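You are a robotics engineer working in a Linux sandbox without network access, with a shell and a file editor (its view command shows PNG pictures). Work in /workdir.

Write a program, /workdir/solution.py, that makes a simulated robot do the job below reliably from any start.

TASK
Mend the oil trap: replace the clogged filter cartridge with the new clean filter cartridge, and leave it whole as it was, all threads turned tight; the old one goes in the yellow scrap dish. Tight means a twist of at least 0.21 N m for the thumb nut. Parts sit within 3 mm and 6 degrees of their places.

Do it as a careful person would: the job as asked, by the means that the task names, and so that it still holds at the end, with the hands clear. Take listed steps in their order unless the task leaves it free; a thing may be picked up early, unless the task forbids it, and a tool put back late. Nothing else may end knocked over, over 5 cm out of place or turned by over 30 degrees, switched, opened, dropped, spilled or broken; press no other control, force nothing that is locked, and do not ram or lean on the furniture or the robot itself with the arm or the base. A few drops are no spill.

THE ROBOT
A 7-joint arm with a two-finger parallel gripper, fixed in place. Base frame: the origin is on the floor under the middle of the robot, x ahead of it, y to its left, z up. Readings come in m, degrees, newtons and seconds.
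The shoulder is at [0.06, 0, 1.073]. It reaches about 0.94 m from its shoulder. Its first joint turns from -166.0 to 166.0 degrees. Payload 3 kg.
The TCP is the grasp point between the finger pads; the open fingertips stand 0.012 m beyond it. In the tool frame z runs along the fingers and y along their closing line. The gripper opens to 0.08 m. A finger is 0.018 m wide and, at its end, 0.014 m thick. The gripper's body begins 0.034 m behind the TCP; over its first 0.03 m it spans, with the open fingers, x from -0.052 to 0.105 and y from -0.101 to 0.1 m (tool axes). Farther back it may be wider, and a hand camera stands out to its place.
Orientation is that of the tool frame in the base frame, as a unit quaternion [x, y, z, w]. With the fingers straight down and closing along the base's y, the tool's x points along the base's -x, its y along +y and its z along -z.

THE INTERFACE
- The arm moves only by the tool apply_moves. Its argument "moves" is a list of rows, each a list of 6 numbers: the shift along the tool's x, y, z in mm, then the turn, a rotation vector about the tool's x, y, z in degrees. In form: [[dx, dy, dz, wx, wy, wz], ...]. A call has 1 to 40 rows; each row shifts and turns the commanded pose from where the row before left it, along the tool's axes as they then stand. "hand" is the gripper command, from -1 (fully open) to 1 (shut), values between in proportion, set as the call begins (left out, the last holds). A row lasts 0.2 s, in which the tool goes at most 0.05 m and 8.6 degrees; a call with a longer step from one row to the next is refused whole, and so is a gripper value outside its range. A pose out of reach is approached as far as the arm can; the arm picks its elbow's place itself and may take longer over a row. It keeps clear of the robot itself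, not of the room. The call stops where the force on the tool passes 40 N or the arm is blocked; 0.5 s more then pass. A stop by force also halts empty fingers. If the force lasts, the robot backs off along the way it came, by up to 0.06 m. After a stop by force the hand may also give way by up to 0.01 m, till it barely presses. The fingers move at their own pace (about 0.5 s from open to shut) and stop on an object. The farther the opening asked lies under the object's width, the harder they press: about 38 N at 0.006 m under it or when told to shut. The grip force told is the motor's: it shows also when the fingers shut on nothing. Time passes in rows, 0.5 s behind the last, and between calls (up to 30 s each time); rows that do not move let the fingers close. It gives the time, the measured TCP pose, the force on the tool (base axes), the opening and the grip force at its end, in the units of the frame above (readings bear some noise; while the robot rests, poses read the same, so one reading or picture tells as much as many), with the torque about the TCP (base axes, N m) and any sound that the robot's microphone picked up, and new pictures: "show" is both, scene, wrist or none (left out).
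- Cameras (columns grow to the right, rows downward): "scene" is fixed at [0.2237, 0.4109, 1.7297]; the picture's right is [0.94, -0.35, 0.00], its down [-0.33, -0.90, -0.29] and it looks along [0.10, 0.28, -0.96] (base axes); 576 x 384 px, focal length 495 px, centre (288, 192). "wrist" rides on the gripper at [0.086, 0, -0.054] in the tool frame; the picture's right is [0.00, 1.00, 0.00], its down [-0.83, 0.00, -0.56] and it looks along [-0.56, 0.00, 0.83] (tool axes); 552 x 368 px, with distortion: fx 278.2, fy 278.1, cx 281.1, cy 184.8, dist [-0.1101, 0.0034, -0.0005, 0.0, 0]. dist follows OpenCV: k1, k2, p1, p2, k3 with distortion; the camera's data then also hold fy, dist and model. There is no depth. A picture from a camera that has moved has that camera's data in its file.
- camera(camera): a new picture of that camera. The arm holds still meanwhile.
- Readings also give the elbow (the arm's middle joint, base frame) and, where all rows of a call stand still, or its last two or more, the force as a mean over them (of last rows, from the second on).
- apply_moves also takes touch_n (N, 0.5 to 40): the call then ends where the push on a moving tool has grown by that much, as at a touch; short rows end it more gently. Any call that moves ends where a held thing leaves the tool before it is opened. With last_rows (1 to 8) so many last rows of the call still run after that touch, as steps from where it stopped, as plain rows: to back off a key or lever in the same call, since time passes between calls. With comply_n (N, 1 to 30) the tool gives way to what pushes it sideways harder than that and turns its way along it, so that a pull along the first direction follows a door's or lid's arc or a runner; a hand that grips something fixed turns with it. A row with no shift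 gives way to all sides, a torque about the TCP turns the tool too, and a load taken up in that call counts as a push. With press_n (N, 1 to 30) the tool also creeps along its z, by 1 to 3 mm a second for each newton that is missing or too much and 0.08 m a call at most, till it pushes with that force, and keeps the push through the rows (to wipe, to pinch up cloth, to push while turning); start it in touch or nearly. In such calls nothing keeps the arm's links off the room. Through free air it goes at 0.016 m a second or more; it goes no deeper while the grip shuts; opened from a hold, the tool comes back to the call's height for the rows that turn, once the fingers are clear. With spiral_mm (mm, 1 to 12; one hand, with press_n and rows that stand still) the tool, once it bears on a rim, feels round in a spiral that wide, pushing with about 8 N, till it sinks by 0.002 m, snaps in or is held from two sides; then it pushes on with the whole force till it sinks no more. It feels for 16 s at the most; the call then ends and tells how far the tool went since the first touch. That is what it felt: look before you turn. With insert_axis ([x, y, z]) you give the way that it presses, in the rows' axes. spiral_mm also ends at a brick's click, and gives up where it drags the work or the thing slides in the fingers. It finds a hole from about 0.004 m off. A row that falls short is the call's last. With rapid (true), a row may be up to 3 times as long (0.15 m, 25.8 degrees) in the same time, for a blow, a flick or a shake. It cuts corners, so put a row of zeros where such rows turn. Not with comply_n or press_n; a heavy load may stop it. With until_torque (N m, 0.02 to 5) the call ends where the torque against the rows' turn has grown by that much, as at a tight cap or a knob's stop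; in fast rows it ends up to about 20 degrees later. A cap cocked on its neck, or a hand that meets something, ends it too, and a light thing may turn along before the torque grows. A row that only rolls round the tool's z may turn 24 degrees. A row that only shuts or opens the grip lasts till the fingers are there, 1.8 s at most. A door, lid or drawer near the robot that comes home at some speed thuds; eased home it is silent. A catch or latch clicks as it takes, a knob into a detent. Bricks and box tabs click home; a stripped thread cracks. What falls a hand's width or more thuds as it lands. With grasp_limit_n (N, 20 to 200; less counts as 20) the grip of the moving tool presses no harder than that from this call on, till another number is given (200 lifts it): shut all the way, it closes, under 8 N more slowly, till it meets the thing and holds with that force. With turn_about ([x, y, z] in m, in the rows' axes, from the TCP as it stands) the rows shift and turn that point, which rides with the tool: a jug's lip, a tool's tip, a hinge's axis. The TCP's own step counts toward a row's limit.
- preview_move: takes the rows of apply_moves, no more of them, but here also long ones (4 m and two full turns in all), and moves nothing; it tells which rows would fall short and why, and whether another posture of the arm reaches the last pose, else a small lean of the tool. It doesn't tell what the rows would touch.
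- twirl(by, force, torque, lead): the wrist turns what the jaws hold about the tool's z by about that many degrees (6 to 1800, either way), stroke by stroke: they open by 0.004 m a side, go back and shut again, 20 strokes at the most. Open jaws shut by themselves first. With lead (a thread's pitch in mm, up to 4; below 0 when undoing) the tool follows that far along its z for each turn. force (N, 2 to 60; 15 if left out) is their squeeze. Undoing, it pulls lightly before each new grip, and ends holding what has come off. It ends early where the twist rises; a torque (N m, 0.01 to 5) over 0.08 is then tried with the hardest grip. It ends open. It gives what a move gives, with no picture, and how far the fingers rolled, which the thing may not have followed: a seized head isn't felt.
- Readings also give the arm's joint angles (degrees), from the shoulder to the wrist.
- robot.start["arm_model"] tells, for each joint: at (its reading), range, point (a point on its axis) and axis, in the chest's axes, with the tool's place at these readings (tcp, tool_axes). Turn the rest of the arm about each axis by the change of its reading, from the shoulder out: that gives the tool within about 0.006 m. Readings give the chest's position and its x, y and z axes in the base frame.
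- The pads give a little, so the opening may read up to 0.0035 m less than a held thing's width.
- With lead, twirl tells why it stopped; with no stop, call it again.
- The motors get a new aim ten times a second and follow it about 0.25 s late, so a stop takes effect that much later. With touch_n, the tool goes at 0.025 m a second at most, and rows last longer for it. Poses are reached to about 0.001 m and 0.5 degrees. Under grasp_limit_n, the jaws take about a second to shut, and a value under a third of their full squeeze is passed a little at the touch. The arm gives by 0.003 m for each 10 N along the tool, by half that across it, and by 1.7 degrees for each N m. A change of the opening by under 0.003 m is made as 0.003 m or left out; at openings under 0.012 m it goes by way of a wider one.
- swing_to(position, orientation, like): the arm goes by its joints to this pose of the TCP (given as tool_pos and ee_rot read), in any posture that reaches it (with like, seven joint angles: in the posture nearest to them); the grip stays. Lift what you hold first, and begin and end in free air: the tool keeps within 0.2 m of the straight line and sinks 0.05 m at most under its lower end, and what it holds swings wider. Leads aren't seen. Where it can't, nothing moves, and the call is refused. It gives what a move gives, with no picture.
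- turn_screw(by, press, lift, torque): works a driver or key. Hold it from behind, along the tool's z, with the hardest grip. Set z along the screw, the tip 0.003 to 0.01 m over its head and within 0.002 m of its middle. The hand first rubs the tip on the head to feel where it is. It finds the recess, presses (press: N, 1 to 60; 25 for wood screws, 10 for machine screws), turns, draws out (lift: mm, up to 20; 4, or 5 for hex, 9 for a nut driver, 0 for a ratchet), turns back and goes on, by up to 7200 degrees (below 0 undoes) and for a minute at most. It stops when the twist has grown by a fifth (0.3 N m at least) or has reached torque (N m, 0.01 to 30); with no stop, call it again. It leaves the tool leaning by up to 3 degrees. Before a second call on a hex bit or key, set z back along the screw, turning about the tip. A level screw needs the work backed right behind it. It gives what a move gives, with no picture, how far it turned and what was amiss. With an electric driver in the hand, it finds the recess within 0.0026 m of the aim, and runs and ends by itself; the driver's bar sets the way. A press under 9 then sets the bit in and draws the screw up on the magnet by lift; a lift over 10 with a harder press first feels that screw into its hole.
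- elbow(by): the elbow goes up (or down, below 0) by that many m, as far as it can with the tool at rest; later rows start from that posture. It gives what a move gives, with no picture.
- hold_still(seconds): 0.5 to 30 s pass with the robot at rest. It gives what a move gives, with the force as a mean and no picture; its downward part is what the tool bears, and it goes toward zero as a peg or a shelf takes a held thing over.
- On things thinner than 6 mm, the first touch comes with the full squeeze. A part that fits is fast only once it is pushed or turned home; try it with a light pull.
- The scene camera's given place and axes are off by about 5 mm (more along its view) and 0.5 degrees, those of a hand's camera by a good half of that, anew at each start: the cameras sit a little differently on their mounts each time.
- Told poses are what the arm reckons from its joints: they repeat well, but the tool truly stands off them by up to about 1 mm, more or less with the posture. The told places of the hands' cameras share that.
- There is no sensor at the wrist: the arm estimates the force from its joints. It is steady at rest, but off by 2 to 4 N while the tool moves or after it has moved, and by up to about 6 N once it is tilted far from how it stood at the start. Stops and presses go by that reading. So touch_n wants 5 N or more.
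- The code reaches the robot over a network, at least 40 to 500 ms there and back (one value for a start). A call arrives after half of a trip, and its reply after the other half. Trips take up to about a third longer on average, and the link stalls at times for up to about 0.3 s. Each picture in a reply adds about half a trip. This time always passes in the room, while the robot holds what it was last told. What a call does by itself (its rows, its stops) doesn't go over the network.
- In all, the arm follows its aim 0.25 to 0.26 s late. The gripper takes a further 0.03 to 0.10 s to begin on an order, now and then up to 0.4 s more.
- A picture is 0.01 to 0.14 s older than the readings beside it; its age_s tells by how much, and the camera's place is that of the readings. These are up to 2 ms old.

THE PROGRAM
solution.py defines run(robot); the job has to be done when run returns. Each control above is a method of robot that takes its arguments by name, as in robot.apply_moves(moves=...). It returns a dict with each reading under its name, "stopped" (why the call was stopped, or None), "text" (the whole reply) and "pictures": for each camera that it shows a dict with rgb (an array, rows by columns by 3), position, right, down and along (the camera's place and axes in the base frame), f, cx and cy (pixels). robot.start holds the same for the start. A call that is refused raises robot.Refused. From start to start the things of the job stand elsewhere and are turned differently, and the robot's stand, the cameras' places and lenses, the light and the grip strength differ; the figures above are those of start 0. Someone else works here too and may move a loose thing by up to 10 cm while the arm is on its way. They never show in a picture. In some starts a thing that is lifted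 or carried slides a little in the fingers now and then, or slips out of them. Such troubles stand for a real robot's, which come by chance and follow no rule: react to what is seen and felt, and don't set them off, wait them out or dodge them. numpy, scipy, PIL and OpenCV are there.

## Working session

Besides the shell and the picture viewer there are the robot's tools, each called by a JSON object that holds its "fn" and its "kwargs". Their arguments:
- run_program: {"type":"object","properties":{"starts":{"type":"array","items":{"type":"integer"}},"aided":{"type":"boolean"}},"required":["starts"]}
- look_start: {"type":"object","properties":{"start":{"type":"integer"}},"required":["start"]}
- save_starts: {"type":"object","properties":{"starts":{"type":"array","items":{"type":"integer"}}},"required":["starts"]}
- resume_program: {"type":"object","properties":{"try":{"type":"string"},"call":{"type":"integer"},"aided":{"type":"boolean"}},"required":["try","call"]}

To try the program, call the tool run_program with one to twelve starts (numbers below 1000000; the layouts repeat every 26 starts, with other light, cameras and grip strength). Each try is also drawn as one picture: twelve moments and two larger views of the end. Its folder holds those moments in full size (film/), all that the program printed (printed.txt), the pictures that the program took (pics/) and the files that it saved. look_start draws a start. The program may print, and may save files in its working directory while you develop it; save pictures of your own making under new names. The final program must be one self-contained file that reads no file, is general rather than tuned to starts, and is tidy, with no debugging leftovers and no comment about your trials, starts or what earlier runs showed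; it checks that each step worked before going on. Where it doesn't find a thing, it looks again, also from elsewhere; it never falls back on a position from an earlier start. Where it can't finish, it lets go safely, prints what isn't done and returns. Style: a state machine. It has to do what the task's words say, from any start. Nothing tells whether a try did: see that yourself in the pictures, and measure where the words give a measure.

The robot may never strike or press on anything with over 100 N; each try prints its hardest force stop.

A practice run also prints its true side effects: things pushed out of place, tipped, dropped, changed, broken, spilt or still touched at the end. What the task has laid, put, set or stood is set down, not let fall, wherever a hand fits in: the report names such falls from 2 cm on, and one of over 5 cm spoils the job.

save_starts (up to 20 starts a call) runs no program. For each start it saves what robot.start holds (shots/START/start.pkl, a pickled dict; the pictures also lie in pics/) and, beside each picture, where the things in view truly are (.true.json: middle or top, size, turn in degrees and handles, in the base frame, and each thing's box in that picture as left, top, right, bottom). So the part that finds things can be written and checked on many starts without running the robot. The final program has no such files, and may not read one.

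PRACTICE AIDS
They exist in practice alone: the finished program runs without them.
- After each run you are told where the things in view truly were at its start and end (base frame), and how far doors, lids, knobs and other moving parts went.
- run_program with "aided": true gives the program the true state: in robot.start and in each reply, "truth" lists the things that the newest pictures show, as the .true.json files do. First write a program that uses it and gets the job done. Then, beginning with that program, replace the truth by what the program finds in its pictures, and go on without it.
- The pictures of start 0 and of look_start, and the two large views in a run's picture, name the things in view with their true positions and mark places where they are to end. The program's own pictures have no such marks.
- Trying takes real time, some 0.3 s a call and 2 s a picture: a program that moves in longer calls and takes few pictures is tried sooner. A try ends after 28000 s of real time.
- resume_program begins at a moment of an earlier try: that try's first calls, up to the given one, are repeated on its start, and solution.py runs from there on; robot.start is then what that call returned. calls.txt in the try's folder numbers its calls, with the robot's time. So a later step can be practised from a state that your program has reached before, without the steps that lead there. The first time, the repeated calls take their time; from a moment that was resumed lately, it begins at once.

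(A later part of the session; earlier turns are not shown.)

```bash
cd /workdir && cat src/j_job.py; cat dev/r.py; cat dev/hooks.py
```

```text
# ------------------------------------------------------------------- the job

STUD_REACH = 0.797  # the upright hand can turn a nut up to this far from the shoulder
ATTEMPTS = 8  # at each step


class State(Enum):
    SURVEY = "find the things"
    CALIBRATE = "measure the trap"
    READY_CARTRIDGE = "stand the clean cartridge within reach"
    BRING_TRAP_NEAR = "bring the trap within reach"
    UNDO_NUTS = "take off the thumb nuts"
    LIFT_BAR = "take off the clamp bar"
    LIFT_BOWL = "take off the bowl"
    SCRAP_CLOGGED = "put the clogged cartridge in the scrap dish"
    FIT_CLEAN = "fit the clean cartridge"
    GATHER = "gather the fallen parts"
    FIT_BOWL = "fit the bowl"
    FIT_BAR = "fit the clamp bar"
    FIT_NUTS = "screw on the thumb nuts"
    TIGHTEN = "tighten the thumb nuts"
    PUT_TRAP_BACK = "put the trap back"
    INSPECT = "check the work"
    RECOVER = "recover"
    GIVE_UP = "give up"
    DONE = "done"


STEPS = list(State)[:list(State).index(State.RECOVER)]


class Job:
    """The state machine. Each state has a method of its name, which gives the next state."""

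    def __init__(self, robot):
        self.robot, self.handling = robot, Handling(robot)
        self.arm, self.bench, self.eyes = self.handling.arm, self.handling.bench, self.handling.eyes
        self.threads = Threads(self.handling)
        self.state = self.step = State.SURVEY
        self.failures = dict.fromkeys(STEPS, 0)
        self.trap_in_scene = self.trap_home = None

    def advance(self):
        if self.state in STEPS:
            self.step = self.state
        try:
            self.state = getattr(self, self.state.name.lower())()
        except (Trouble, self.robot.Refused) as trouble:
            print(f"Trying to {self.step.value}: {trouble}.")
            self.failures[self.step] += 1
            self.state = State.RECOVER if self.failures[self.step] < ATTEMPTS else State.GIVE_UP

    def survey(self):
        bench, eyes = self.bench, self.eyes
        self.arm.note(self.robot.hold_still(seconds=0.5))
        self.arm.aim = self.arm.pose
        for aside in (0, -40, 40):
            if aside:
                self.handling.straighten(aside)
            view = eyes.view("scene")
            if bench.board.pose is not None or eyes.find_board(view):
                for thing in (bench.trap, bench.dish, bench.clean):
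                    if thing.pose is None:
                        eyes.spot(view, thing, bench.board.middle, 0.4)
            if all(thing.pose is not None for thing in bench.things):
                break
        if bench.board.pose is None:
            raise Trouble("the board is not to be found")
        self.trap_in_scene = bench.trap.pose
        return State.CALIBRATE

    def calibrate(self):
        trap, looks = self.bench.trap, []
        self.arm.fingers(FULL_OPENING)
        self.handling.straighten()
        if trap.pose is None:
            self.handling.seek(trap)
        for roll in (-60, 60, 175):
            self.handling.travel(drawn_in(frame((*trap.middle[:2], BOARD_TOP + 0.172),
                                                tool_axes(azimuth(trap.middle) + roll))))
            view = self.eyes.view()
            if not self.eyes.spot(view, trap):
                self.handling.seek(trap)
                raise Trouble("the trap is not where it was")
            looks.append((view, trap.pose))
        if not self.eyes.calibrate(looks):
            raise Trouble("the views of the trap do not agree")
        if self.trap_in_scene is not None and close_by(trap.pose, self.trap_in_scene, 0.025):
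            self.eyes.align_scene((trap.pose - self.trap_in_scene)[:3, 3] * (1, 1, 0))
        self.trap_in_scene = None
        for thing in (self.bench.dish, self.bench.clean):
            if thing.pose is None:
                self.handling.seek(thing)
        return State.READY_CARTRIDGE

    def ready_cartridge(self):
        handling, clean = self.handling, self.bench.clean
        if handling.held is None and not clean.fallen and not self.bench.handy(clean):
            handling.travel(handling.lookout(clean.middle, 0, CLOSE_HEIGHT))
            handling.look_again(clean)
        for _ in range(4):
            if handling.held is None and self.bench.handy(clean):
                return State.BRING_TRAP_NEAR
            handling.shift(clean)
        raise Trouble("the clean cartridge does not come to stand")

    def bring_trap_near(self):
        bench = self.bench
        if self.trap_home is None:
            self.trap_home = bench.trap.pose
        if bench.stud_reach(bench.trap.pose) > STUD_REACH:
            self.handling.carry_trap(bench.trap_place())
        if bench.stud_reach(bench.trap.pose) > STUD_REACH:
            raise Trouble("a thumb nut is still out of reach")
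        return State.UNDO_NUTS

    def undo_nuts(self):
        for nut in self.bench.nuts:
            if nut.holder is self.bench.trap:
                self.threads.undo(nut)
            self.lay_aside(nut)
        return State.LIFT_BAR

    def lay_aside(self, part):
        """Parks a part. One that has fallen is set right, as far as the hand can get at it for now."""
        bench = self.bench
        for _ in range(5):
            if part.holder is None and (not part.fallen or bench.handy(part) or not bench.can_get_at(part)):
                break
            self.handling.shift(part)

    def lift_bar(self):
        self.lay_aside(self.bench.bar)
        return State.LIFT_BOWL

    def lift_bowl(self):
        self.lay_aside(self.bench.bowl)
        return State.SCRAP_CLOGGED

    def scrapped(self):
        bench = self.bench
        return bench.clogged.holder is None and bench.inside(bench.dish, bench.clogged.middle) > 0.015

    def scrap_clogged(self):
        """A cartridge that has merely fallen into the dish is taken up again and set down in its middle."""
        bench = self.bench
        if not self.scrapped() or bench.clogged.fallen and next(bench.grips(bench.clogged), None) is not None:
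            self.handling.fetch(bench.clogged, bench.dish_places)
            self.handling.set_down(bench.clogged, bench.dish_places, bench.dish)
        if not self.scrapped():
            raise Trouble("the clogged cartridge is not in the dish")
        return State.FIT_CLEAN

    def fit_clean(self):
        self.handling.seat(self.bench.clean, entry=0.018, push=20)
        return State.GATHER

    def gather(self):
        """While the trap is open, the hand has the most room round it."""
        bench = self.bench
        for part in sorted((bench.bowl, bench.bar, *bench.nuts), key=lambda part: part.holder is None):
            self.lay_aside(part)
        return State.FIT_BOWL

    def fit_bowl(self):
        self.handling.seat(self.bench.bowl, entry=BLOCK_TOP - RECESS_FLOOR)
        return State.FIT_BAR

    def fit_bar(self):
        self.handling.seat(self.bench.bar, entry=STUD_TOP - BAR_SEAT)
        return State.FIT_NUTS

    def fit_nuts(self):
        for nut in self.bench.nuts[::-1]:
            self.handling.seat(nut, entry=STUD_TOP - NUT_SEAT, rest=THREAD_LENGTH)
            if height_of(nut) > 0.0005:
                self.threads.run_down(nut, 0.00025)
        return State.TIGHTEN

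    def tighten(self):
        for nut in self.bench.nuts:
            self.threads.tighten(nut)
        for nut in self.bench.nuts:
            self.threads.nip_up(nut)
        return State.PUT_TRAP_BACK

    def put_trap_back(self):
        trap = self.bench.trap
        if not close_by(trap.pose, self.trap_home, 0.01, 6) and self.bench.way_is_free(trap, self.trap_home):
            self.handling.carry_trap(self.trap_home)
        return State.INSPECT

    def inspect(self):
        bench, handling = self.bench, self.handling
        for thing in (bench.dish, bench.clogged):
            handling.seek(thing)
        if not self.scrapped():
            self.step = State.SCRAP_CLOGGED
            raise Trouble("the clogged cartridge is no longer in the dish")
        handling.seek(bench.trap)
        view = self.eyes.view()
        for part in (bench.bar, *bench.nuts):
            if not self.eyes.see_seated(view, part):
                raise Trouble(f"the {part.name} does not show in its place")
        print("The oil trap is mended, and the clogged cartridge is in the scrap dish.")
        return State.DONE

    def recover(self):
        """Takes stock after a mishap, and goes back to the step that it came in."""
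        handling, held = self.handling, self.handling.held
        self.arm.aim = self.arm.pose
        if held and not handling.grasps(held):
            handling.trace(held)
        elif held is self.bench.trap:
            handling.put_down_here(held)
        elif self.bowl_meets_cartridge():
            held.local = held.shape.flipped(held.local)
        if self.arm.cramped:
            handling.straighten()
        handling.withdraw()
        if handling.missing:
            handling.seek(handling.missing)
        return self.step

    def bowl_meets_cartridge(self):
        """Whether the held bowl bears on top of the fitted cartridge, as it does only with its closed end."""
        bowl, clean = self.bench.bowl, self.bench.clean
        return self.handling.held is bowl and clean.holder is self.bench.trap \
            and close_by(bowl.pose, raised(clean.pose, CLEAN.height + 0.004), 0.01, np.inf)

    def give_up(self):
        """Sets down what the hand holds, draws the hand back, and tells what is left to do."""
        handling, held = self.handling, self.handling.held
        self.arm.aim = self.arm.pose
        for set_down in [handling.shift] * 2 * (held is not self.bench.trap) + [handling.put_down_here]:
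            with suppress(Trouble, self.robot.Refused):
                if handling.held and handling.grasps(held):
                    set_down(held)
        with suppress(self.robot.Refused):
            if not (handling.held and handling.grasps(held)):
                self.arm.fingers(max(self.arm.width, FULL_OPENING / 2))
            handling.withdraw(LOOKOUT_HEIGHT)
        print("Not done:", "; ".join(step.value for step in STEPS[STEPS.index(self.step):]) + ".")
        return State.DONE


def run(robot):
    job = Job(robot)
    while job.state is not State.DONE:
        job.advance()
"offline replay: J,v = at('020_start3', 18)"
import sys,os,subprocess; sys.path.insert(0,'/workdir/dev')
import pickle,glob,json,time,numpy as np,cv2
src=''.join(open(f).read() for f in sorted(glob.glob('/workdir/src/*.py')))+open('/workdir/dev/hooks.py').read()
exec(compile(src,'prog','exec'),globals())
print=_print
np.set_printoptions(precision=2,suppress=True,linewidth=200)
class FakeRobot:
    start=dict(tool_pos=[0,0,1],ee_rot=[0,1,0,0],width=0.08); start['joint angles']=[0]*7
    class Refused(Exception): pass
def at(run,n):
    d=f'/workdir/runs/{run}'; s=pickle.load(open(f'{d}/v_{n:03d}.pkl','rb')); J=Dev.job=Job(FakeRobot()); restore(J,s,d); Dev.truth=s['truth']
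    vs=[r[0] for r in raw(run) if r[1]=="camera"]; f=sorted(glob.glob(f"{d}/pics/*.json"),key=lambda f:int(os.path.basename(f).split("_")[0]))[vs.index(n)-len(vs)]
    P=json.load(open(f)); P['rgb']=cv2.imread(f[:-4]+'png')[:,:,::-1]
    v=View(P); v.raw=P['rgb']; v.told=v.pose.copy(); v.pose=v.pose@J.eyes.corrections[s['camera']]; v.truth=s['truth']
    return J,v
def views(run): return sorted(int(os.path.basename(f)[2:-4]) for f in glob.glob(f'/workdir/runs/{run}/v_*.pkl'))
def true_pose(thing):
    ts=[t for t in Dev.truth if t['name']==TRUE[thing.name]]
    if not ts: return None
    t=min(ts,key=lambda t:length(thing.middle-t.get('centre',t.get('top'))))
    return upright(*(np.array(t['centre'])-thing.shape.middle),t['yaw'])
def draw(sightings,x,scale=3,im=None):
    v=sightings[0].view
    if im is None: im=cv2.resize(v.raw[:,:,::-1].copy(),None,fx=scale,fy=scale,interpolation=cv2.INTER_CUBIC)
    for s in sightings:
        m=s.misfit(x); px=s.view.pixels(carry(s.placed(x),s.points))
        for p,e,t in zip(px,m,s.trust):
            cv2.circle(im,tuple(int(round(c*16)) for c in (p+0.5)*scale-0.5),16,(0,255,0) if abs(e)<0.7 and t>0.4 else (0,255,255) if abs(e)<1.5 and t>0.2 else (0,0,255),-1,cv2.LINE_AA,4)
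    return im
def overlay(v,shape,pose,bl=(),scale=3,im=None):
    I=inverse(v.pose); s=Sighting(v,shape,lambda x:I@pose,[(a,I@b) for a,b in bl]); s.measure(0,2)
    return draw([s],0,scale,im=im)
def cut(im,v,p,r=70,scale=3):
    c=np.clip(v.project(np.array(p)),r,[v.rgb.shape[1]-r,v.rgb.shape[0]-r]).astype(int)
    return im[(c[1]-r)*scale:(c[1]+r)*scale,(c[0]-r)*scale:(c[0]+r)*scale]
def sheet(ims,cols,out='/tmp/a.png'):
    H=max(i.shape[0] for i in ims);W=max(i.shape[1] for i in ims)
    ims=[np.pad(i,((0,H-i.shape[0]),(0,W-i.shape[1]),(0,0))) for i in ims]
    while len(ims)%cols: ims.append(ims[0]*0)
    cv2.imwrite(out,np.vstack([np.hstack(ims[i:i+cols]) for i in range(0,len(ims),cols)]))
@cache
def raw(run):
    f=open(f'/workdir/runs/{run}/raw.pk','rb'); out=[]
    while True:
        try: out.append(pickle.load(f))
        except EOFError: return out
def st(run,name):
    d=f'/workdir/runs/{run}'; s=pickle.load(open(glob.glob(f'{d}/st_{name}*.pkl')[0],'rb')); J=Dev.job=Job(FakeRobot()); restore(J,s,d); Dev.truth=s['truth']; return J


# ---------------------------------------------------------------- DEV HOOKS
import pickle, time, os, traceback
np.set_printoptions(precision=1, suppress=True, linewidth=200)
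TRUE = {'scrap dish': 'yellow scrap dish', 'oil trap': 'oil trap base', 'clean cartridge': 'clean filter cartridge',
        'clogged cartridge': 'clogged filter cartridge', 'bowl': 'trap bowl', 'clamp bar': 'clamp bar',
        'first thumb nut': 'thumb nut', 'second thumb nut': 'thumb nut'}
class Dev: n = 0; t = 0; truth = []; job = None; last = {}; pic = None
def log(*a):
    with open('log.txt', 'a') as f: print(f'[{Dev.n} {Dev.t:.0f}]', *a, file=f)
def resid(thing, pose=None):
    pose = thing.pose if pose is None else pose
    ts = [t for t in Dev.truth if t['name'] == TRUE.get(thing.name)]
    if pose is None or not ts: return 'at %s' % (None if pose is None else pose[:3, 3] * 1e3)
    m = carry(pose, thing.shape.middle)
    if 'top' in ts[0]: m = pose[:3, 3] + UP * DISH_FLOOR
    t = min(ts, key=lambda t: length(m - t.get('centre', t.get('top'))))
    e = (m - t.get('centre', t.get('top'))) * 1e3
    s = f"err {e} tilt {lean(pose):.1f}/{t.get('tilt')}"
    if not thing.shape.round: s += f" dyaw {wrap(bearing(pose[:3, 0]) - t['yaw'], 180):.1f}"
    if thing.shape is NUT: s += f" yaw {t['yaw']}"
    if thing.holder is Dev.job.arm: s += f" tool-err {Dev.job.arm.pose[:3, :3].T @ e} local {thing.local[:3, 3] * 1e3}"
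    return s
def snapshot(job):
    b = job.bench
    things = {t.name: dict({k: v for k, v in vars(t).items() if k in ('local', 'seat', 'fallen_at', 'outlined')},
                           holder=None if t.holder is None else getattr(t.holder, 'name', 'arm')) for t in b.things + [b.board]}
    plain = lambda o: {k: v for k, v in vars(o).items() if v is None or isinstance(v, (np.ndarray, float, int, set, str))}
    return dict(things=things, corr=dict(job.eyes.corrections), eyes=plain(job.eyes), arm=plain(job.arm), job=plain(job),
                threads=plain(job.threads), state=job.state.name, step=job.step.name, truth=Dev.truth, n=Dev.n)
def restore(job, s, folder):
    b = job.bench; by = {t.name: t for t in b.things + [b.board]}; by['arm'] = job.arm; by[None] = None
    for name, d in s['things'].items(): vars(by[name]).update(dict(d, holder=by[d['holder']]))
    job.eyes.corrections = dict(s['corr'])
    for o, k in ((job.eyes, 'eyes'), (job.arm, 'arm'), (job, 'job'), (job.threads, 'threads')): vars(o).update(s[k])
    job.state, job.step = State[s['state']], State[s['step']]
    if os.path.exists(folder + '/mat.pkl'):
        for picture, pose in pickle.load(open(folder + '/mat.pkl', 'rb')):
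            v = View(picture); v.pose = pose; v.picture = picture; b.mat_views.append(v)
def watch(o):
    "logs true things that are not where the program thinks"
    b, arm = Dev.job.bench, Dev.job.arm
    if Dev.job.eyes.depth_doubt or 'tool_pos' not in o: return
    tool = frame(o['tool_pos'], Rotation.from_quat(o['ee_rot']).as_matrix())
    for thing in b.things:
        ts = [t for t in Dev.truth if t['name'] == TRUE[thing.name]]
        if thing.pose is None or not ts: continue
        carried = thing.holder is arm or thing.holder is not None and thing.holder.holder is arm
        if carried and thing.holder is not arm: continue
        pose = tool @ thing.local if carried else thing.pose
        m = carry(pose, thing.shape.middle) if thing is not b.dish else pose[:3, 3] + UP * DISH_FLOOR
        t = min(ts, key=lambda t: length(m - t.get('centre', t.get('top'))))
        e = (t.get('centre', t.get('top')) - m) * 1e3
        if thing.shape is NUT and len(ts) < 2 and length(e) > 30: continue
        now = np.r_[tool[:3, :3].T @ e if carried else e, t.get('tilt', 0) - lean(pose)]
        was = Dev.last.get(thing.name, np.zeros(4))
        if length(now - was) > (2.2 if carried else 4) and length(now) > 2.2: log('!! TRUE', thing.name, 'in hand' if carried else 'at rest', now, t.get('centre'), t.get('tilt'), t.get('yaw'))
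        if length(now - was) > (2.2 if carried else 4): Dev.last[thing.name] = now
class Proxy:
    def __init__(s, robot): s.robot, s.start, s.Refused = robot, robot.start, robot.Refused
    def __getattr__(s, name):
        def call(**kw):
            Dev.n += 1
            try: o = getattr(s.robot, name)(**kw)
            except s.Refused as e: log('REFUSED', name, e); raise
            Dev.t = o.get('time_s', Dev.t); Dev.truth = o.get('truth', Dev.truth)
            with open('raw.pk', 'ab') as f: pickle.dump((Dev.n, name, kw, {k: v for k, v in o.items() if k != 'pictures'}), f)
            watch(o)
            if name == 'camera': Dev.pic = o['pictures'][kw['camera']]
            else:
                std = ('time_s', 'tool_pos', 'ee_rot', 'wrist_force', 'moment', 'width', 'grip_force', 'joint angles', 'elbow', 'chest position', 'chest axes', "joints allow a turn about the tool's z of", 'mean force', 'truth', 'stops so far')
                rows = kw.pop('moves', [])
                log('  .', name[:5], len(rows), np.sum(rows, 0) if rows else '', {k: np.round(v, 2).tolist() for k, v in kw.items()}, '->', np.array(o.get('tool_pos', 0)) * 1e3, 'F', o.get('wrist_force'), 'w', o.get('width'),
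                    [l[:150] for l in o['text'].split('\n') if l.split(':')[0] not in std])
            return o
        return call
def hook(cls, name, describe):
    inner = getattr(cls, name)
    def outer(self, *a, **k):
        t0 = time.process_time(); r = inner(self, *a, **k); d = describe(self, r, *a, **k)
        if d is not None: log(name, d, '(%.1fs)' % (time.process_time() - t0))
        return r
    setattr(cls, name, outer)
def saved(eyes, view, camera='wrist'):
    view.picture = Dev.pic
    pickle.dump(dict(snapshot(Dev.job), camera=camera), open(f'v_{Dev.n:03d}.pkl', 'wb'))
def bested(eyes, r, view, thing, *a, **k): Dev.last.setdefault('best', []).append(round(float(r[0]), 2))
def supports(): return Dev.last.pop('best', [])
def install():
    hook(Eyes, 'view', saved); hook(Eyes, 'best', bested)
    hook(Eyes, 'spot', lambda s, r, view, thing, *a, **k: f'{thing.name} {r:.2f} {supports()} {resid(thing)}')
    hook(Eyes, 'spot_tumbled', lambda s, r, looks, thing, c, reach: f'{thing.name} {r:.2f} {supports()} {resid(thing)} round {c.round(4).tolist()} {reach}')
    hook(Eyes, 'see_held', lambda s, r, view, thing: f'{thing.name} {r} {supports()} {resid(thing)}')
    hook(Eyes, 'see_seated', lambda s, r, view, thing, *a: f'{thing.name} {r} {supports()} {resid(thing)}')
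    hook(Eyes, 'calibrate', lambda s, r, looks: f'{r} {np.array(row_between(np.eye(4), s.corrections["wrist"])).round(2).tolist()} {resid(s.bench.trap)}')
    hook(Threads, 'gauge', lambda s, r, nut, *a: f'{nut.name} height {height_of(nut) * 1e3:.2f} {resid(nut)}')
    hook(Handling, 'clasp', lambda s, r, thing: f'{thing.name} w {s.arm.width} {resid(thing)}')
    hook(Handling, 'lower', lambda s, r, thing, *a: f'{thing.name} above {r * 1e3:.1f} {resid(thing)}')
    hook(Handling, 'let_go', lambda s, r, thing, *a: f'{thing.name} {resid(thing)}')
    hook(Handling, 'seek', lambda s, r, thing, *a: f'{thing.name} {resid(thing)}')
def run(robot):
    install(); Dev.truth = robot.start.get('truth', []); t0 = time.time()
    job = Dev.job = Job(Proxy(robot)); mats = 0
    if RESUME and robot.start['time_s'] > 0:
        s = pickle.load(open(RESUME, 'rb')); restore(job, s, os.path.dirname(RESUME)); Dev.n = s['n']
        if 'st_off' in RESUME: job.arm.note(robot.start); job.arm.aim = job.arm.pose
    try:
        while job.state is not State.DONE and job.state.name != STOP:
            log('=====', job.state.name); pickle.dump(snapshot(job), open(f'st_{Dev.n:03d}_{job.state.name}.pkl', 'wb'))
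            if len(job.bench.mat_views) != mats:
                mats = len(job.bench.mat_views); pickle.dump([(v.picture, v.pose) for v in job.bench.mat_views], open('mat.pkl', 'wb'))
            job.advance()
    except Exception:
        print(traceback.format_exc()[-900:]); log(traceback.format_exc())
    print(f'calls {Dev.n} sim {Dev.t:.0f}s real {time.time() - t0:.0f}s cpu {time.process_time():.0f}s')
_print = print
def print(*a, **k):
    if 'file' not in k: log('PRINT', *a)
    _print(*a, **k)
```

```bash
cd /workdir && grep -n "=====\|PRINT" runs/086_start312/log.txt | cut -c1-160; echo; grep -n "=====\|PRINT" runs/086_start356/log.txt | cut -c1-160
```

```text
1:[0 0] ===== SURVEY
6:[2 1] ===== CALIBRATE
18:[12 27] ===== READY_CARTRIDGE
56:[44 112] ===== BRING_TRAP_NEAR
57:[44 112] ===== UNDO_NUTS
163:[153 326] ===== LIFT_BAR
182:[168 363] ===== LIFT_BOWL
197:[179 387] PRINT Trying to take off the bowl: the bowl does not come to rest at its place.
198:[179 387] ===== RECOVER
200:[180 392] ===== LIFT_BOWL
206:[184 402] PRINT Trying to take off the bowl: the bowl does not come to rest at its place.
207:[184 402] ===== RECOVER
209:[185 408] ===== LIFT_BOWL
215:[189 417] PRINT Trying to take off the bowl: the bowl does not come to rest at its place.
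216:[189 417] ===== RECOVER
218:[190 422] ===== LIFT_BOWL
224:[194 433] PRINT Trying to take off the bowl: the bowl does not come to rest at its place.
225:[194 433] ===== RECOVER
227:[195 439] ===== LIFT_BOWL
233:[199 452] PRINT Trying to take off the bowl: the bowl does not come to rest at its place.
234:[199 452] ===== RECOVER
236:[200 457] ===== LIFT_BOWL
237:[200 457] PRINT Trying to take off the bowl: the bowl cannot be brought to its place as it is held.
238:[200 457] ===== RECOVER
240:[201 460] ===== LIFT_BOWL
241:[201 460] PRINT Trying to take off the bowl: the bowl cannot be brought to its place as it is held.
242:[201 460] ===== RECOVER
244:[202 463] ===== LIFT_BOWL
245:[202 463] PRINT Trying to take off the bowl: the bowl cannot be brought to its place as it is held.
246:[202 463] ===== GIVE_UP
253:[207 485] PRINT Not done: take off the bowl; put the clogged cartridge in the scrap dish; fit the clean cartridge; gather the fallen parts; fit the bowl; fi
254:[207 485] PRINT calls 207 sim 485s real 706s cpu 48s

1:[0 0] ===== SURVEY
6:[2 1] ===== CALIBRATE
17:[11 27] ===== READY_CARTRIDGE
37:[28 65] ===== BRING_TRAP_NEAR
38:[28 65] ===== UNDO_NUTS
145:[138 278] ===== LIFT_BAR
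163:[152 312] ===== LIFT_BOWL
178:[163 332] PRINT Trying to take off the bowl: the bowl has slipped out of the fingers.
179:[163 332] ===== RECOVER
210:[185 376] ===== LIFT_BOWL
218:[192 390] PRINT Trying to take off the bowl: the fingers have missed the bowl.
219:[192 390] ===== RECOVER
221:[193 396] ===== LIFT_BOWL
230:[200 409] PRINT Trying to take off the bowl: the fingers have missed the bowl.
231:[200 409] ===== RECOVER
233:[201 415] ===== LIFT_BOWL
241:[208 428] PRINT Trying to take off the bowl: the fingers have missed the bowl.
242:[208 428] ===== RECOVER
244:[209 433] ===== LIFT_BOWL
252:[216 446] PRINT Trying to take off the bowl: the fingers have missed the bowl.
253:[216 446] ===== RECOVER
255:[217 452] ===== LIFT_BOWL
263:[224 465] PRINT Trying to take off the bowl: the fingers have missed the bowl.
264:[224 465] ===== RECOVER
266:[225 471] ===== LIFT_BOWL
274:[232 484] PRINT Trying to take off the bowl: the fingers have missed the bowl.
275:[232 484] ===== RECOVER
277:[233 490] ===== LIFT_BOWL
285:[240 503] PRINT Trying to take off the bowl: the fingers have missed the bowl.
286:[240 503] ===== GIVE_UP
290:[243 515] PRINT Not done: take off the bowl; put the clogged cartridge in the scrap dish; fit the clean cartridge; gather the fallen parts; fit the bowl; fi
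291:[243 515] PRINT calls 243 sim 515s real 627s cpu 49s
```

```bash
cd /workdir && ls runs/086_start312 | grep -v "^v_" | head -50; grep -n -i "force" runs/086_start366/log.txt | grep -v "twirl" | cut -c1-300 | head; grep -n -i "stopped" runs/086_start366/log.txt | cut -c1-400 | grep -v "touch" | head
```

```text
calls.txt
film
film.png
log.txt
mat.pkl
pics
printed.txt
raw.pk
solution.py
st_000_SURVEY.pkl
st_002_CALIBRATE.pkl
st_012_READY_CARTRIDGE.pkl
st_044_BRING_TRAP_NEAR.pkl
st_044_UNDO_NUTS.pkl
st_153_LIFT_BAR.pkl
st_168_LIFT_BOWL.pkl
st_179_RECOVER.pkl
st_180_LIFT_BOWL.pkl
st_184_RECOVER.pkl
st_185_LIFT_BOWL.pkl
st_189_RECOVER.pkl
st_190_LIFT_BOWL.pkl
st_194_RECOVER.pkl
st_195_LIFT_BOWL.pkl
st_199_RECOVER.pkl
st_200_LIFT_BOWL.pkl
st_200_RECOVER.pkl
st_201_LIFT_BOWL.pkl
st_201_RECOVER.pkl
st_202_GIVE_UP.pkl
st_202_LIFT_BOWL.pkl
31:[25 62]   . apply 36 [ 73.4   0.1 130.4   0.1   0.1   0. ] {'touch_n': 7} -> [481.1 586.5 769. ] F [0.3, -1.7, -0.4] w 0.0378 ["stopped in row 35: the force on the tool changed by as much as was asked; the commanded pose now lies on the row's line, as far along as the tool got"]
88:[82 176]   . apply 36 [  0.2   0.7 148.1   0.1  -0.    0. ] {'touch_n': 7} -> [152.1 677.8 744.7] F [-1.2, 0.1, 0.0] w 0.0278 ["stopped in row 33: the force on the tool changed by as much as was asked; the commanded pose now lies on the row's line, as far along as the tool got"]
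141:[137 288]   . apply 37 [ -1.    1.3 156.9   0.1   0.    0.1] {'touch_n': 7} -> [212.1 526.6 735.2] F [-0.1, -0.5, 0.0] w 0.0266 ['stopped in row 35: the force on the tool passed its limit at 40 N (the readings are from after the stop); the commanded pose is now the measured one']
159:[151 318]   . apply 37 [ -0.2   0.  156.7  -0.1  -0.   -0.2] {'touch_n': 7} -> [ 71.  666.8 733.4] F [0.1, -0.1, -0.2] w 0.0253 ["stopped in row 35: the force on the tool changed by as much as was asked; the commanded pose now lies on the row's line, as far along as the tool got"]
177:[165 348]   . apply 36 [  1.   -1.  149.1   0.1   0.    0.1] {'touch_n': 7} -> [161.  597.4 777.9] F [-0.3, -0.5, 1.1] w 0.0576 ["stopped in row 33: the force on the tool changed by as much as was asked; the commanded pose now lies on the row's line, as far along as the tool got"]
196:[179 376]   . apply 35 [ -1.2  -0.4 145.    0.   -0.   -0.1] {'touch_n': 7} -> [181.8 775.5 772.5] F [0.0, -1.2, 0.3] w 0.0378 ["stopped in row 33: the force on the tool changed by as much as was asked; the commanded pose now lies on the row's line, as far along as the tool got"]
218:[196 406]   . apply 14 [-0.6 -0.6 37.1  0.1  0.1 -0. ] {'touch_n': 7} -> [322.  635.4 797.6] F [0.7, 0.3, 1.3] w 0.0378 ["stopped in row 13: the force on the tool changed by as much as was asked; the commanded pose now lies on the row's line, as far along as the tool got"]
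220:[197 408]   . apply 8 [-0.1 -0.1 12.   0.   0.  -0. ] {'touch_n': 13} -> [322.2 635.7 797.6] F [0.9, 0.9, 0.1] w 0.0378 ["stopped in row 7: the force on the tool changed by as much as was asked; the commanded pose now lies on the row's line, as far along as the tool got"]
243:[213 436]   . apply 11 [-0.6  0.  26.4  0.  -0.1  0.1] {'touch_n': 7} -> [323.  635.4 803.4] F [0.0, 0.1, 0.2] w 0.0576 ["stopped in row 10: the force on the tool changed by as much as was asked; the commanded pose now lies on the row's line, as far along as the tool got"]
267:[231 466]   . apply 15 [ 0.2 -0.3 42.6 -0.   0.   0.1] {'touch_n': 7} -> [322.5 636.2 833.3] F [0.1, 0.8, -0.5] w 0.0253 ["stopped in row 13: the force on the tool changed by as much as was asked; the commanded pose now lies on the row's line, as far along as the tool got"]
407:[367 707]   . twirl 0  {'by': 180, 'lead': 1.25, 'torque': 0.3, 'force': 25} -> [269.2 648.9 847.2] F [0.4, 0.7, -0.9] w 0.0445 ['fingers rolled: 125.0', 'strokes: 3', 'stopped: the twist at the wrist rose to the torque asked for']
419:[380 742]   . twirl 0  {'by': 180, 'lead': 1.25, 'torque': 0.3, 'force': 25} -> [377.8 624.  847.2] F [0.6, 0.3, -0.2] w 0.0445 ['fingers rolled: 42.0', 'strokes: 2', 'stopped: the twist at the wrist rose to the torque asked for']
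```

```bash
cd /workdir && W=220 dev/lg 086_start312 168 207 all
```

```text
[168 363] spot clamp bar 1.00 [1.0] err [ 1.4 -0.1 0. ] dyaw -0.3
[168 363] let_go clamp bar err [ 1.4 -0.1 0. ] dyaw -0.3
[168 363] ===== LIFT_BOWL
[169 365] . apply 1 [0. 0. 0. 0. 0. 0.] {'hand': -0.92, gl: 200} -> [400.6 574.5 879.8] F [-1.7, 1.9, -3.6] w 0.077
[170 367] . apply 7 [ 29.5 114.1 -0.4 -0.5 -0.2 -53.5] {} -> [325.5 671.8 880.1] F [0.3, 2.2, -2.7] w 0.077
[171 367] spot oil trap 1.18 [1.18] err [ 0.5 0.5 -0.5] dyaw -0.1
[172 368] . apply 1 [-0.2 -0.5 -0. -0.1 -0.2 0.2] {} -> [326.3 671. 880.3] F [0.4, 2.2, -2.6] w 0.077
[173 372] . apply 17 [-0.3 0.1 76.2 0. -0.1 0.1] {'touch_n': 11} -> [326.6 671.6 803.5] F [-0.9, 1.4, -3.8] w 0.077
[174 374] . apply 1 [0. 0. 0. 0. 0. 0.] {'hand': 1.0, gl: 25} -> [326.6 671.6 803.6] F [-1.0, 1.3, -3.7] w 0.0574
[174 374] clasp bowl w 0.0574 err [-0.5 -0.5 0. ] tool-err [ 0.7 0. -0. ] local [ 0.4 0.1 48.6]
[175 376] !! TRUE bowl in hand [-0. 0.6 20.9 -0. ] [0.326, 0.672, 0.797] 0 16.0
[175 376] . apply 8 [ -0.1 -0. -30. -0. 0. 0. ] {'touch_n': 13} -> [326.4 671.7 833.5] F [-1.4, 2.2, -3.5] w 0.0568
[176 380] . apply 12 [165. 130.7 -84. -0. -0.1 -15. ] {} -> [130.2 593.6 916.4] F [-1.6, 2.3, -2.3] w 0.0568
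[177 380] see_held bowl None [] err [ 1.1 -0.5 20.8] tilt 0.5/0 tool-err [ 0. -1.1 -20.8] local [ 0.4 0.1 48.6]
[178 381] . apply 1 [-0.1 0.3 0. 0.2 -0.1 -0.1] {} -> [129.9 594.1 916.6] F [-2.0, 1.9, -2.5] w 0.0568
[179 387] . apply 36 [ 1.1 0.4 148.9 0.1 0.2 -0.1] {'touch_n': 7} -> [130.9 595.6 797.5] F [-1.9, 1.7, -2.3] w 0.0568 ["stopped in row 26: the force on the tool changed by as much as was asked; the commanded pose now lie
[179 387] lower bowl above 20.9 err [-0.1 0.5 20.9] tilt 0.2/0 tool-err [ -0.6 0.2 -20.9] local [ 0.4 0.1 48.6]
[179 387] PRINT Trying to take off the bowl: the bowl does not come to rest at its place.
[179 387] ===== RECOVER
[180 392] . apply 25 [ -1.1 -0.5 -119.2 0. 0. 0. ] {'touch_n': 22} -> [129.5 594.3 917.5] F [-1.6, 0.4, -5.8] w 0.0568
[180 392] ===== LIFT_BOWL
[181 395] . apply 9 [-64.3 -40. 1.1 0.4 0.5 67.2] {} -> [209.7 603.7 917.5] F [-2.5, 1.0, -3.8] w 0.0563
[182 395] see_held bowl None [] err [ 0.5 0.6 20.9] tilt 0.3/1 tool-err [ -0.6 0.5 -20.9] local [ 0.4 0.1 48.6]
[183 396] . apply 1 [-0.1 0.1 -0. -0.1 -0.1 0.1] {} -> [209.7 603.6 917.5] F [-2.5, 1.0, -4.0] w 0.0563
[184 402] . apply 36 [ 0.6 0.8 149.7 -0.2 -0.1 0.1] {'touch_n': 7} -> [210.1 603.8 797.3] F [0.8, 3.4, -1.9] w 0.0563 ["stopped in row 26: the force on the tool changed by as much as was asked; the commanded pose now lie
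[184 402] lower bowl above 20.7 err [-0. -0.2 20.7] tilt 0.2/0 tool-err [ -0.2 -0.3 -20.7] local [ 0.4 0.1 48.6]
[184 402] PRINT Trying to take off the bowl: the bowl does not come to rest at its place.
[184 402] ===== RECOVER
[185 408] . apply 25 [ -1. -0.2 -119.4 0. 0. 0. ] {'touch_n': 22} -> [209.7 603.7 917.2] F [-0.3, 2.5, -3.7] w 0.0563
[185 408] ===== LIFT_BOWL
[186 410] . apply 3 [ 0.4 100.5 0. -0.1 0.1 -12.7] {} -> [199.9 704.1 917.1] F [-1.4, 2.1, -4.3] w 0.0563
[187 410] see_held bowl None [] err [ 0.8 0.1 20.5] tilt 0.1/0 tool-err [ -0.9 -0.1 -20.5] local [ 0.4 0.1 48.6]
[188 411] . apply 1 [ 0. -0.1 -0. 0.1 0. -0.2] {} -> [199.6 703.7 917.3] F [-1.9, 2.0, -4.4] w 0.0563
[189 417] . apply 36 [ 0.7 0.4 149.5 0.1 0. -0.2] {'touch_n': 7} -> [199.9 703.6 797. ] F [-0.8, 2.3, -2.5] w 0.0563 ["stopped in row 27: the force on the tool changed by as much as was asked; the commanded pose now lies
[189 417] lower bowl above 20.4 err [-0.2 0.6 20.4] tilt 0.1/0 tool-err [ -0. 0.6 -20.4] local [ 0.4 0.1 48.6]
[189 417] PRINT Trying to take off the bowl: the bowl does not come to rest at its place.
[189 417] ===== RECOVER
[190 422] . apply 25 [ -0.7 -0.1 -119.7 0. 0. 0. ] {'touch_n': 22} -> [199.8 703.6 917.2] F [-0.5, 2.6, -4.9] w 0.0563
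[190 422] ===== LIFT_BOWL
[191 426] . apply 13 [-378.4 -169.1 2.7 0.3 0.1 33.5] {} -> [580.2 523.5 915.7] F [-0.8, 0.7, -3.4] w 0.0563
[192 426] see_held bowl None [] err [-0. 0.5 21.1] tilt 0.3/0 tool-err [ 0.2 0.5 -21.1] local [ 0.4 0.1 48.6]
[193 427] . apply 1 [ 0.2 0.1 -0. 0. -0.1 -0. ] {} -> [580.1 523.6 915.5] F [-0.8, 1.1, -3.0] w 0.0563
[194 433] . apply 37 [ 0.9 0.6 156.2 -0.1 -0.1 -0.1] {'touch_n': 7} -> [579.8 523.8 788.9] F [-2.8, 2.7, -3.2] w 0.0561 ["stopped in row 28: the force on the tool changed by as much as was asked; the commanded pose now l
[194 433] lower bowl above 20.3 err [-0.4 -0.2 20.3] tilt 0.2/0 tool-err [ 0.3 -0.4 -20.3] local [ 0.4 0.1 48.6]
[194 433] PRINT Trying to take off the bowl: the bowl does not come to rest at its place.
[194 433] ===== RECOVER
[195 439] . apply 27 [ -0.3 -0.5 -127.8 0. -0. -0. ] {'touch_n': 22} -> [579.4 523.8 916.2] F [-0.2, 3.0, -3.1] w 0.0561
[195 439] ===== LIFT_BOWL
[196 444] . apply 19 [ 13.3 290.8 -1.1 -0.7 -0.7 -150. ] {} -> [259.1 753.2 916.1] F [0.8, 2.0, -2.8] w 0.0561
[197 444] see_held bowl None [] err [ 0.3 0.1 20.5] tilt 0.3/0 tool-err [ 0.1 -0.3 -20.5] local [ 0.4 0.1 48.6]
[198 446] . apply 1 [-0.1 -0.5 0. 0. -0.1 -0.1] {} -> [259.8 754. 915.4] F [-0.2, 0.2, -2.2] w 0.0561
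[199 452] . apply 36 [ 0.7 0.4 148.3 0.1 -0. 0.1] {'touch_n': 7} -> [259.1 754.7 796.7] F [-0.4, 1.1, -2.4] w 0.0561 ["stopped in row 27: the force on the tool changed by as much as was asked; the commanded pose now lies
[199 452] lower bowl above 20.1 err [ 0.2 -0.4 20.1] tilt 0.2/0 tool-err [ 0.4 0.1 -20.1] local [ 0.4 0.1 48.6]
[199 452] PRINT Trying to take off the bowl: the bowl does not come to rest at its place.
[199 452] ===== RECOVER
[200 457] . apply 25 [ -0.5 -0. -120. 0. 0. -0. ] {'touch_n': 22} -> [259.1 754.4 916.7] F [-0.2, 3.1, -3.9] w 0.0561
[200 457] ===== LIFT_BOWL
[200 457] PRINT Trying to take off the bowl: the bowl cannot be brought to its place as it is held.
[200 457] ===== RECOVER
[201 460] . apply 2 [0. 0. 0. 0. 0. 0.] {'touch_n': 22} -> [259.2 754.3 916.5] F [-0.4, 3.1, -4.0] w 0.0561
[201 460] ===== LIFT_BOWL
[201 460] PRINT Trying to take off the bowl: the bowl cannot be brought to its place as it is held.
[201 460] ===== RECOVER
[202 463] . apply 2 [-0. -0. -0.2 0. 0. 0. ] {'touch_n': 22} -> [259.2 754.3 916.5] F [-0.3, 3.2, -3.9] w 0.0561
[202 463] ===== LIFT_BOWL
[202 463] PRINT Trying to take off the bowl: the bowl cannot be brought to its place as it is held.
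[202 463] ===== GIVE_UP
[203 473] . apply 40 [ 0.4 0.2 156.1 -0. 0. -0. ] {'touch_n': 7} -> [259.1 754.8 796.5] F [-1.2, 1.4, -3.1] w 0.0561 ["stopped in row 26: the force on the tool changed by as much as was asked; the commanded pose now lies
[204 474] !! TRUE bowl at rest [ -8.2 -5.7 -19.9 -0.2] [0.251, 0.749, 0.761] 0 92.0
[204 474] . apply 1 [0. 0. 0. 0. 0. 0.] {'hand': -0.92, gl: 200} -> [259.1 754.8 796.5] F [-1.2, 1.8, -3.8] w 0.0772
[205 475] . apply 1 [0. 0. 0. 0. 0. 0.] {'hand': -0.93, gl: 200} -> [259.1 754.8 796.5] F [-1.2, 1.8, -3.8] w 0.0772
[206 484] . apply 40 [ -0.5 -0.2 -198.7 -0. 0. -0. ] {'touch_n': 22} -> [259.7 753.6 996.7] F [-1.7, 4.2, -2.7] w 0.0772
[207 485] . apply 4 [ -0. -0. -14.9 0. -0. 0. ] {'touch_n': 22} -> [ 259.6 753.1 1011.7] F [-0.3, 2.7, -2.1] w 0.0772
[207 485] PRINT Not done: take off the bowl; put the clogged cartridge in the scrap dish; fit the clean cartridge; gather the fallen parts; fit the bowl; fit the clamp bar; screw on the nuts; tighten the thumb nuts; put 
[207 485] PRINT calls 207 sim 485s real 706s cpu 48s
```

```bash
cd /workdir && W=220 dev/lg 086_start356 152 201 all
```

```text
[152 312] spot clamp bar 0.98 [0.98] err [-0. 0.2 -0. ] dyaw -0.2
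[152 312] let_go clamp bar err [-0. 0.2 -0. ] dyaw -0.2
[152 312] ===== LIFT_BOWL
[153 313] . apply 1 [0. 0. 0. 0. 0. 0.] {'hand': -0.92, gl: 200} -> [354.5 550.1 879.6] F [1.8, -0.8, -1.9] w 0.0771
[154 317] . apply 14 [ -39.2 155.7 0.5 0.2 0.5 -110.6] {} -> [241.7 700.1 879.7] F [1.5, -0.6, -1.0] w 0.0771
[155 317] spot oil trap 1.17 [1.17] err [-0.3 0. -0.5] dyaw 0.1
[156 318] . apply 1 [-0.1 0.7 0. 0.1 -0.1 0. ] {} -> [240.2 700.7 880.1] F [1.9, -0.5, -1.0] w 0.0771
[157 322] . apply 17 [ 0.4 -0.2 76. 0.1 -0.1 -0.1] {'touch_n': 11} -> [240.4 700.7 805.1] F [1.3, -0.6, -0.3] w 0.0771
[158 324] . apply 1 [0. 0. 0. 0. 0. 0.] {'hand': 1.0, gl: 25} -> [240.4 700.7 805.2] F [1.2, -0.6, -0.4] w 0.0566
[158 324] clasp bowl w 0.0566 err [-0.4 -0. 0. ] tool-err [-0.1 0.3 0. ] local [ 0.7 -0.1 50.2]
[159 326] . apply 8 [ 0. 0. -30. 0. 0. 0.] {'touch_n': 13} -> [240.9 700.6 835. ] F [1.4, -0.6, -1.6] w 0.0566
[160 329] . apply 10 [-80.6 146.4 -83.2 0.1 -0. -13.4] {} -> [ 72.8 709.1 917.9] F [1.7, 0.2, -1.2] w 0.0566
[161 329] see_held bowl None [] err [ 0.3 -0.5 -0.3] tilt 0.3/0 tool-err [0.6 0.1 0.3] local [ 0.7 -0.1 50.2]
[162 330] . apply 1 [-0. -0.5 0. -0.2 -0. -0.2] {} -> [ 73.5 709.8 917.6] F [1.3, 0.2, -1.1] w 0.0566
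[163 332] !! TRUE bowl in hand [ 37.6 180.9 120. 98.8] [-0.055, 0.577, 0.755] 99 -74.0
[163 332] !! TRUE first nut at rest [ 4.3 1.7 2.5 25. ] [0.039, 0.642, 0.738] 25 -141.0
[163 332] . apply 36 [ -0.2 -0.1 148.6 -0.1 -0.1 0.1] {'touch_n': 7} -> [ 73.2 710.1 892.4] F [0.6, -0.8, 0.6] w 0.0388 ['heard: thud', 'stopped in row 6: the held thing left the tool; the commanded pose is now the measu
[163 332] PRINT Trying to take off the bowl: the bowl has slipped out of the fingers.
[163 332] ===== RECOVER
[164 333] !! TRUE bowl at rest [-170.7 -129.5 -12. 90. ] [-0.097, 0.58, 0.749] 90 -83.0
[164 333] . apply 1 [0. 0. 0. 0. 0. 0.] {'hand': -0.92, gl: 200} -> [ 73.2 710.1 892.5] F [0.7, -0.8, 0.5] w 0.0768
[165 334] . apply 1 [0. 0. 0. 0. 0. 0.] {} -> [ 73.1 710.1 892.5] F [0.6, -0.8, 0.6] w 0.0768
[166 335] . apply 5 [ 83.8 31.4 -117.4 -0.2 -0.2 35.1] {} -> [ 71.6 619.2 1010.3] F [0.4, 0.3, -2.4] w 0.0768
[167 335] spot bowl 1.25 [0.38, 0.38, 1.25] err [ 89.7 246.9 8. ] tilt 90.0/90
[168 342] !! TRUE bowl at rest [ -89.7 -246.9 -8. -0. ] [-0.097, 0.58, 0.749] 90 -83.0
[168 342] . apply 15 [ -79.9 -107.4 0.3 -0.2 -0.1 -115.8] {} -> [ 73.3 778.7 1010.3] F [1.2, -0.5, -0.2] w 0.0768
[169 342] spot bowl 1.02 [0.51, 0.39, 1.02] err [101.2 288.2 8. ] tilt 90.0/90
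[170 345] !! TRUE bowl at rest [-170.7 -129.5 -12. 90. ] [-0.097, 0.58, 0.749] 90 -83.0
[170 345] . apply 3 [63.3 70.2 0.1 0. 0.1 5.9] {} -> [ 158.1 738. 1010.2] F [-0.1, -0.2, -0.8] w 0.0768
[171 345] spot bowl 0.87 [0.42, 0.48, 0.87] err [122.7 6.6 0. ] tilt 90.0/90
[172 351] !! TRUE bowl at rest [-122.7 -6.6 -0. -0. ] [-0.097, 0.58, 0.749] 90 -83.0
[172 351] . apply 14 [ 9.6 236.2 0.1 0.1 0.1 105.5] {} -> [ 31.7 496.8 1009.8] F [1.5, 0.0, -1.1] w 0.0768
[173 351] spot bowl 1.66 [0.0, 0.35, 1.66] err [-2.5 2.2 0. ] tilt 90.0/90
[174 356] !! TRUE bowl at rest [-170.7 -129.5 -12. 90. ] [-0.097, 0.58, 0.749] 90 -83.0
[174 356] . apply 11 [-124. 139.2 -0.1 -0. 0.2 84.3] {} -> [ -15.4 696.3 1009.7] F [1.4, -1.5, -0.2] w 0.0768
[175 356] spot bowl 0.00 [0.1, 0.17, 0.12] err [170.7 129.5 12. ] tilt 0.0/90
[176 360] . apply 9 [-103.1 -239.1 -0.1 -0. -0.2 -64.8] {} -> [ 225.5 563.1 1009.4] F [-0.4, 0.1, -1.1] w 0.0768
[177 360] spot bowl 0.00 [0.49, 0.39, 0.36] err [170.7 129.5 12. ] tilt 0.0/90
[178 364] . apply 6 [-185. 37.7 -0.1 0.1 0.1 -2.9] {} -> [ 236.9 751.5 1010.1] F [1.0, -1.1, -0.2] w 0.0768
[179 364] spot bowl 0.00 [0.42, 0.38, 0.29] err [170.7 129.5 12. ] tilt 0.0/90
[180 368] . apply 9 [ 88.4 -266. 0.2 -0.1 0. 21.2] {} -> [ 448.2 566.7 1011.2] F [0.0, -1.8, 0.5] w 0.0768
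[181 369] . apply 1 [-0.1 -1. 1.2 0.1 0.3 0. ] {} -> [ 449.2 565.4 1009.5] F [0.5, -1.5, 0.4] w 0.0768
[182 369] spot bowl 1.05 [0.0, 0.0, 1.05] err [487.7 -22. 12. ] tilt 90.0/90
[183 374] !! TRUE bowl at rest [-487.7 22. -12. -0. ] [-0.097, 0.58, 0.749] 90 -83.0
[183 374] . apply 15 [ 27.7 -17.4 -0.2 0.1 -0.3 -113.8] {} -> [ 479.1 540.8 1008.8] F [1.9, -0.2, 0.0] w 0.0768
[184 374] spot bowl 1.22 [1.22] err [491.6 -17.8 12. ] tilt 90.0/90
[184 374] seek bowl err [491.6 -17.8 12. ] tilt 90.0/90
[185 376] !! TRUE bowl at rest [-491.6 17.8 -12. -0. ] [-0.097, 0.58, 0.749] 90 -83.0
[185 376] . apply 2 [0. 0. 0. 0. 0. 0.] {'touch_n': 22} -> [ 479.4 540.8 1008.9] F [1.9, -0.3, -0.2] w 0.0768
[185 376] ===== LIFT_BOWL
[186 377] . apply 1 [0. 0. 0. 0. 0. 0.] {'hand': -0.92, gl: 200} -> [ 479.3 540.8 1008.9] F [1.9, -0.3, -0.2] w 0.0768
[187 379] . apply 5 [-43.6 -11.4 135.7 -1.9 -28.2 -7.2] {} -> [411.4 561.8 883.1] F [-0.8, 1.1, 0.1] w 0.0768
[188 379] spot bowl 0.91 [0.91] err [494.2 -19.8 12. ] tilt 90.0/90
[189 380] . apply 1 [ 2.6 1.9 -1.4 -0.3 0.1 -0.8] {} -> [414.4 559. 883.6] F [-2.0, 1.8, -0.3] w 0.0768
[190 386] . apply 26 [ 56.4 -0.4 106. 0. 0. -0.1] {'touch_n': 11} -> [415.6 559.3 763.6] F [-0.7, 1.0, 0.8] w 0.0768
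[191 389] . apply 1 [0. 0. 0. 0. 0. 0.] {'hand': 1.0, gl: 25} -> [415.6 559.3 763.6] F [-0.7, 1.0, 0.9] w 0.0
[192 390] . apply 1 [0. 0. 0. 0. 0. 0.] {'hand': -0.92, gl: 200} -> [415.6 559.3 763.6] F [-0.6, 1.0, 0.8] w 0.0775
[192 390] PRINT Trying to take off the bowl: the fingers have missed the bowl.
[192 390] ===== RECOVER
[193 396] . apply 25 [ -56.1 0.3 -105.4 0. 0. 0. ] {'touch_n': 22} -> [416.8 559.7 883.1] F [-0.5, 1.0, -1.1] w 0.0775
[193 396] ===== LIFT_BOWL
[194 397] . apply 1 [0. 0. 0. 0. 0. 0.] {'hand': -0.92, gl: 200} -> [416.7 559.7 882.9] F [-0.5, 1.0, -1.1] w 0.0775
[195 398] . apply 1 [-1.5 0. 1. 0. 0. -0.3] {} -> [414.8 559.9 882.6] F [0.0, 1.0, 0.0] w 0.0775
[196 398] spot bowl 0.98 [0.98] err [496.7 -20. 12. ] tilt 90.0/90
[197 399] !! TRUE bowl at rest [-496.7 20. -12. -0. ] [-0.097, 0.58, 0.749] 90 -83.0
[197 399] . apply 1 [ 2. 0.4 -1.1 0.1 0. 0.1] {} -> [417.7 558.7 882.5] F [-0.7, 1.1, -0.3] w 0.0775
[198 404] . apply 25 [ 55.8 -0.1 105.6 -0.1 0.1 0.1] {'touch_n': 11} -> [416.5 559.5 763.3] F [-1.5, 2.4, 0.0] w 0.0775
[199 408] . apply 1 [0. 0. 0. 0. 0. 0.] {'hand': 1.0, gl: 25} -> [416.7 559.5 763.5] F [-1.9, 2.6, -0.5] w 0.0
[200 409] . apply 1 [0. 0. 0. 0. 0. 0.] {'hand': -0.92, gl: 200} -> [416.7 559.5 763.5] F [-1.8, 2.7, -0.5] w 0.0775
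[200 409] PRINT Trying to take off the bowl: the fingers have missed the bowl.
[200 409] ===== RECOVER
[201 415] . apply 25 [ -55.4 -0.2 -105.7 -0. 0. 0. ] {'touch_n': 22} -> [417.2 559.4 883. ] F [0.0, 1.6, -1.2] w 0.0775
[201 415] ===== LIFT_BOWL
```

```bash
cd /workdir && W=260 dev/lg 086_start366 128 142 all
```

```text
[128 264] . apply 2 [-0. -0. -3. 0. 0. 0.] {} -> [376. 624.4 854.4] F [0.4, -1.1, -7.5] w 0.0282
[129 265] . apply 2 [0. 0. 3. 0. 0. 0.] {} -> [376. 624.4 854.3] F [-0.8, -3.3, -0.6] w 0.0282
[130 268] . apply 11 [ 0. 0. -0.8 0. 0. -240. ] {'hand': 1.0, gl: 200} -> [376.5 624.5 855.8] F [0.2, -1.0, -1.2] w 0.0282
[131 271] . apply 12 [ 0. 0. 0. 0. 0. 240.4] {'hand': 0.0, gl: 200} -> [376.4 624.2 856.3] F [0.3, 0.3, -1.2] w 0.0403
[132 272] . apply 1 [0. 0. 0. 0. 0. 0.] {'hand': 1.0, gl: 200} -> [376.3 624.2 855.7] F [-0.5, -0.1, -1.2] w 0.0266
[133 274] . apply 2 [-0. -0. -3. 0. 0. 0.] {} -> [376.3 624.4 858.4] F [1.2, -0.2, -1.2] w 0.0269
[134 279] . apply 16 [ 167.5 10.4 -23.2 0.5 -0.3 -100.7] {} -> [211.7 526.8 883.3] F [-0.2, -0.8, -1.6] w 0.0266
[135 279] see_held second nut None [1.08, 1.08] err [ 0.7 0.2 -0.3] yaw -29.0 tool-err [-0.2 -0.7 0.3] local [-0.5 0.1 15. ]
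[136 280] . apply 1 [-0.2 0.4 -0. -0. 0. -0.1] {} -> [211.6 527. 883.3] F [-0.1, 0.0, -1.6] w 0.0266
[137 288] . apply 37 [ -1. 1.3 156.9 0.1 0. 0.1] {'touch_n': 7} -> [212.1 526.6 735.2] F [-0.1, -0.5, 0.0] w 0.0266 ['stopped in row 35: the force on the tool passed its limit at 40 N (the readings are from after the stop); the commanded pose is now the measur
[137 288] lower second nut above 0.1 err [ 0.1 -0. -0.4] tilt 0.1/0 yaw -29.0 tool-err [ 0. -0.1 0.4] local [-0.5 0.1 15. ]
[138 289] . apply 1 [0. 0. 0. 0. 0. 0.] {'hand': -0.05, gl: 200} -> [212.1 526.6 735.1] F [0.4, 1.1, -0.3] w 0.0416
[139 291] . apply 8 [ 0.8 -0.8 -145.1 0. 0. -0. ] {} -> [211.6 526.4 879.7] F [1.0, -0.1, 0.0] w 0.0416
[140 291] spot second nut 1.14 [1.14] err [ 0.7 -0.7 0.5] yaw -29.0
[140 291] let_go second nut err [ 0.7 -0.7 0.5] yaw -29.0
[140 291] ===== LIFT_BAR
[141 292] . apply 1 [0. 0. 0. 0. 0. 0.] {'hand': 0.0, gl: 200} -> [211.7 526.4 879.6] F [1.0, -0.1, 0.1] w 0.0416
[142 295] . apply 10 [ -27. -141.2 0.3 -0.1 -0.5 -78.9] {} -> [322.2 636.6 880.9] F [-0.3, 0.1, -1.5] w 0.0416
```

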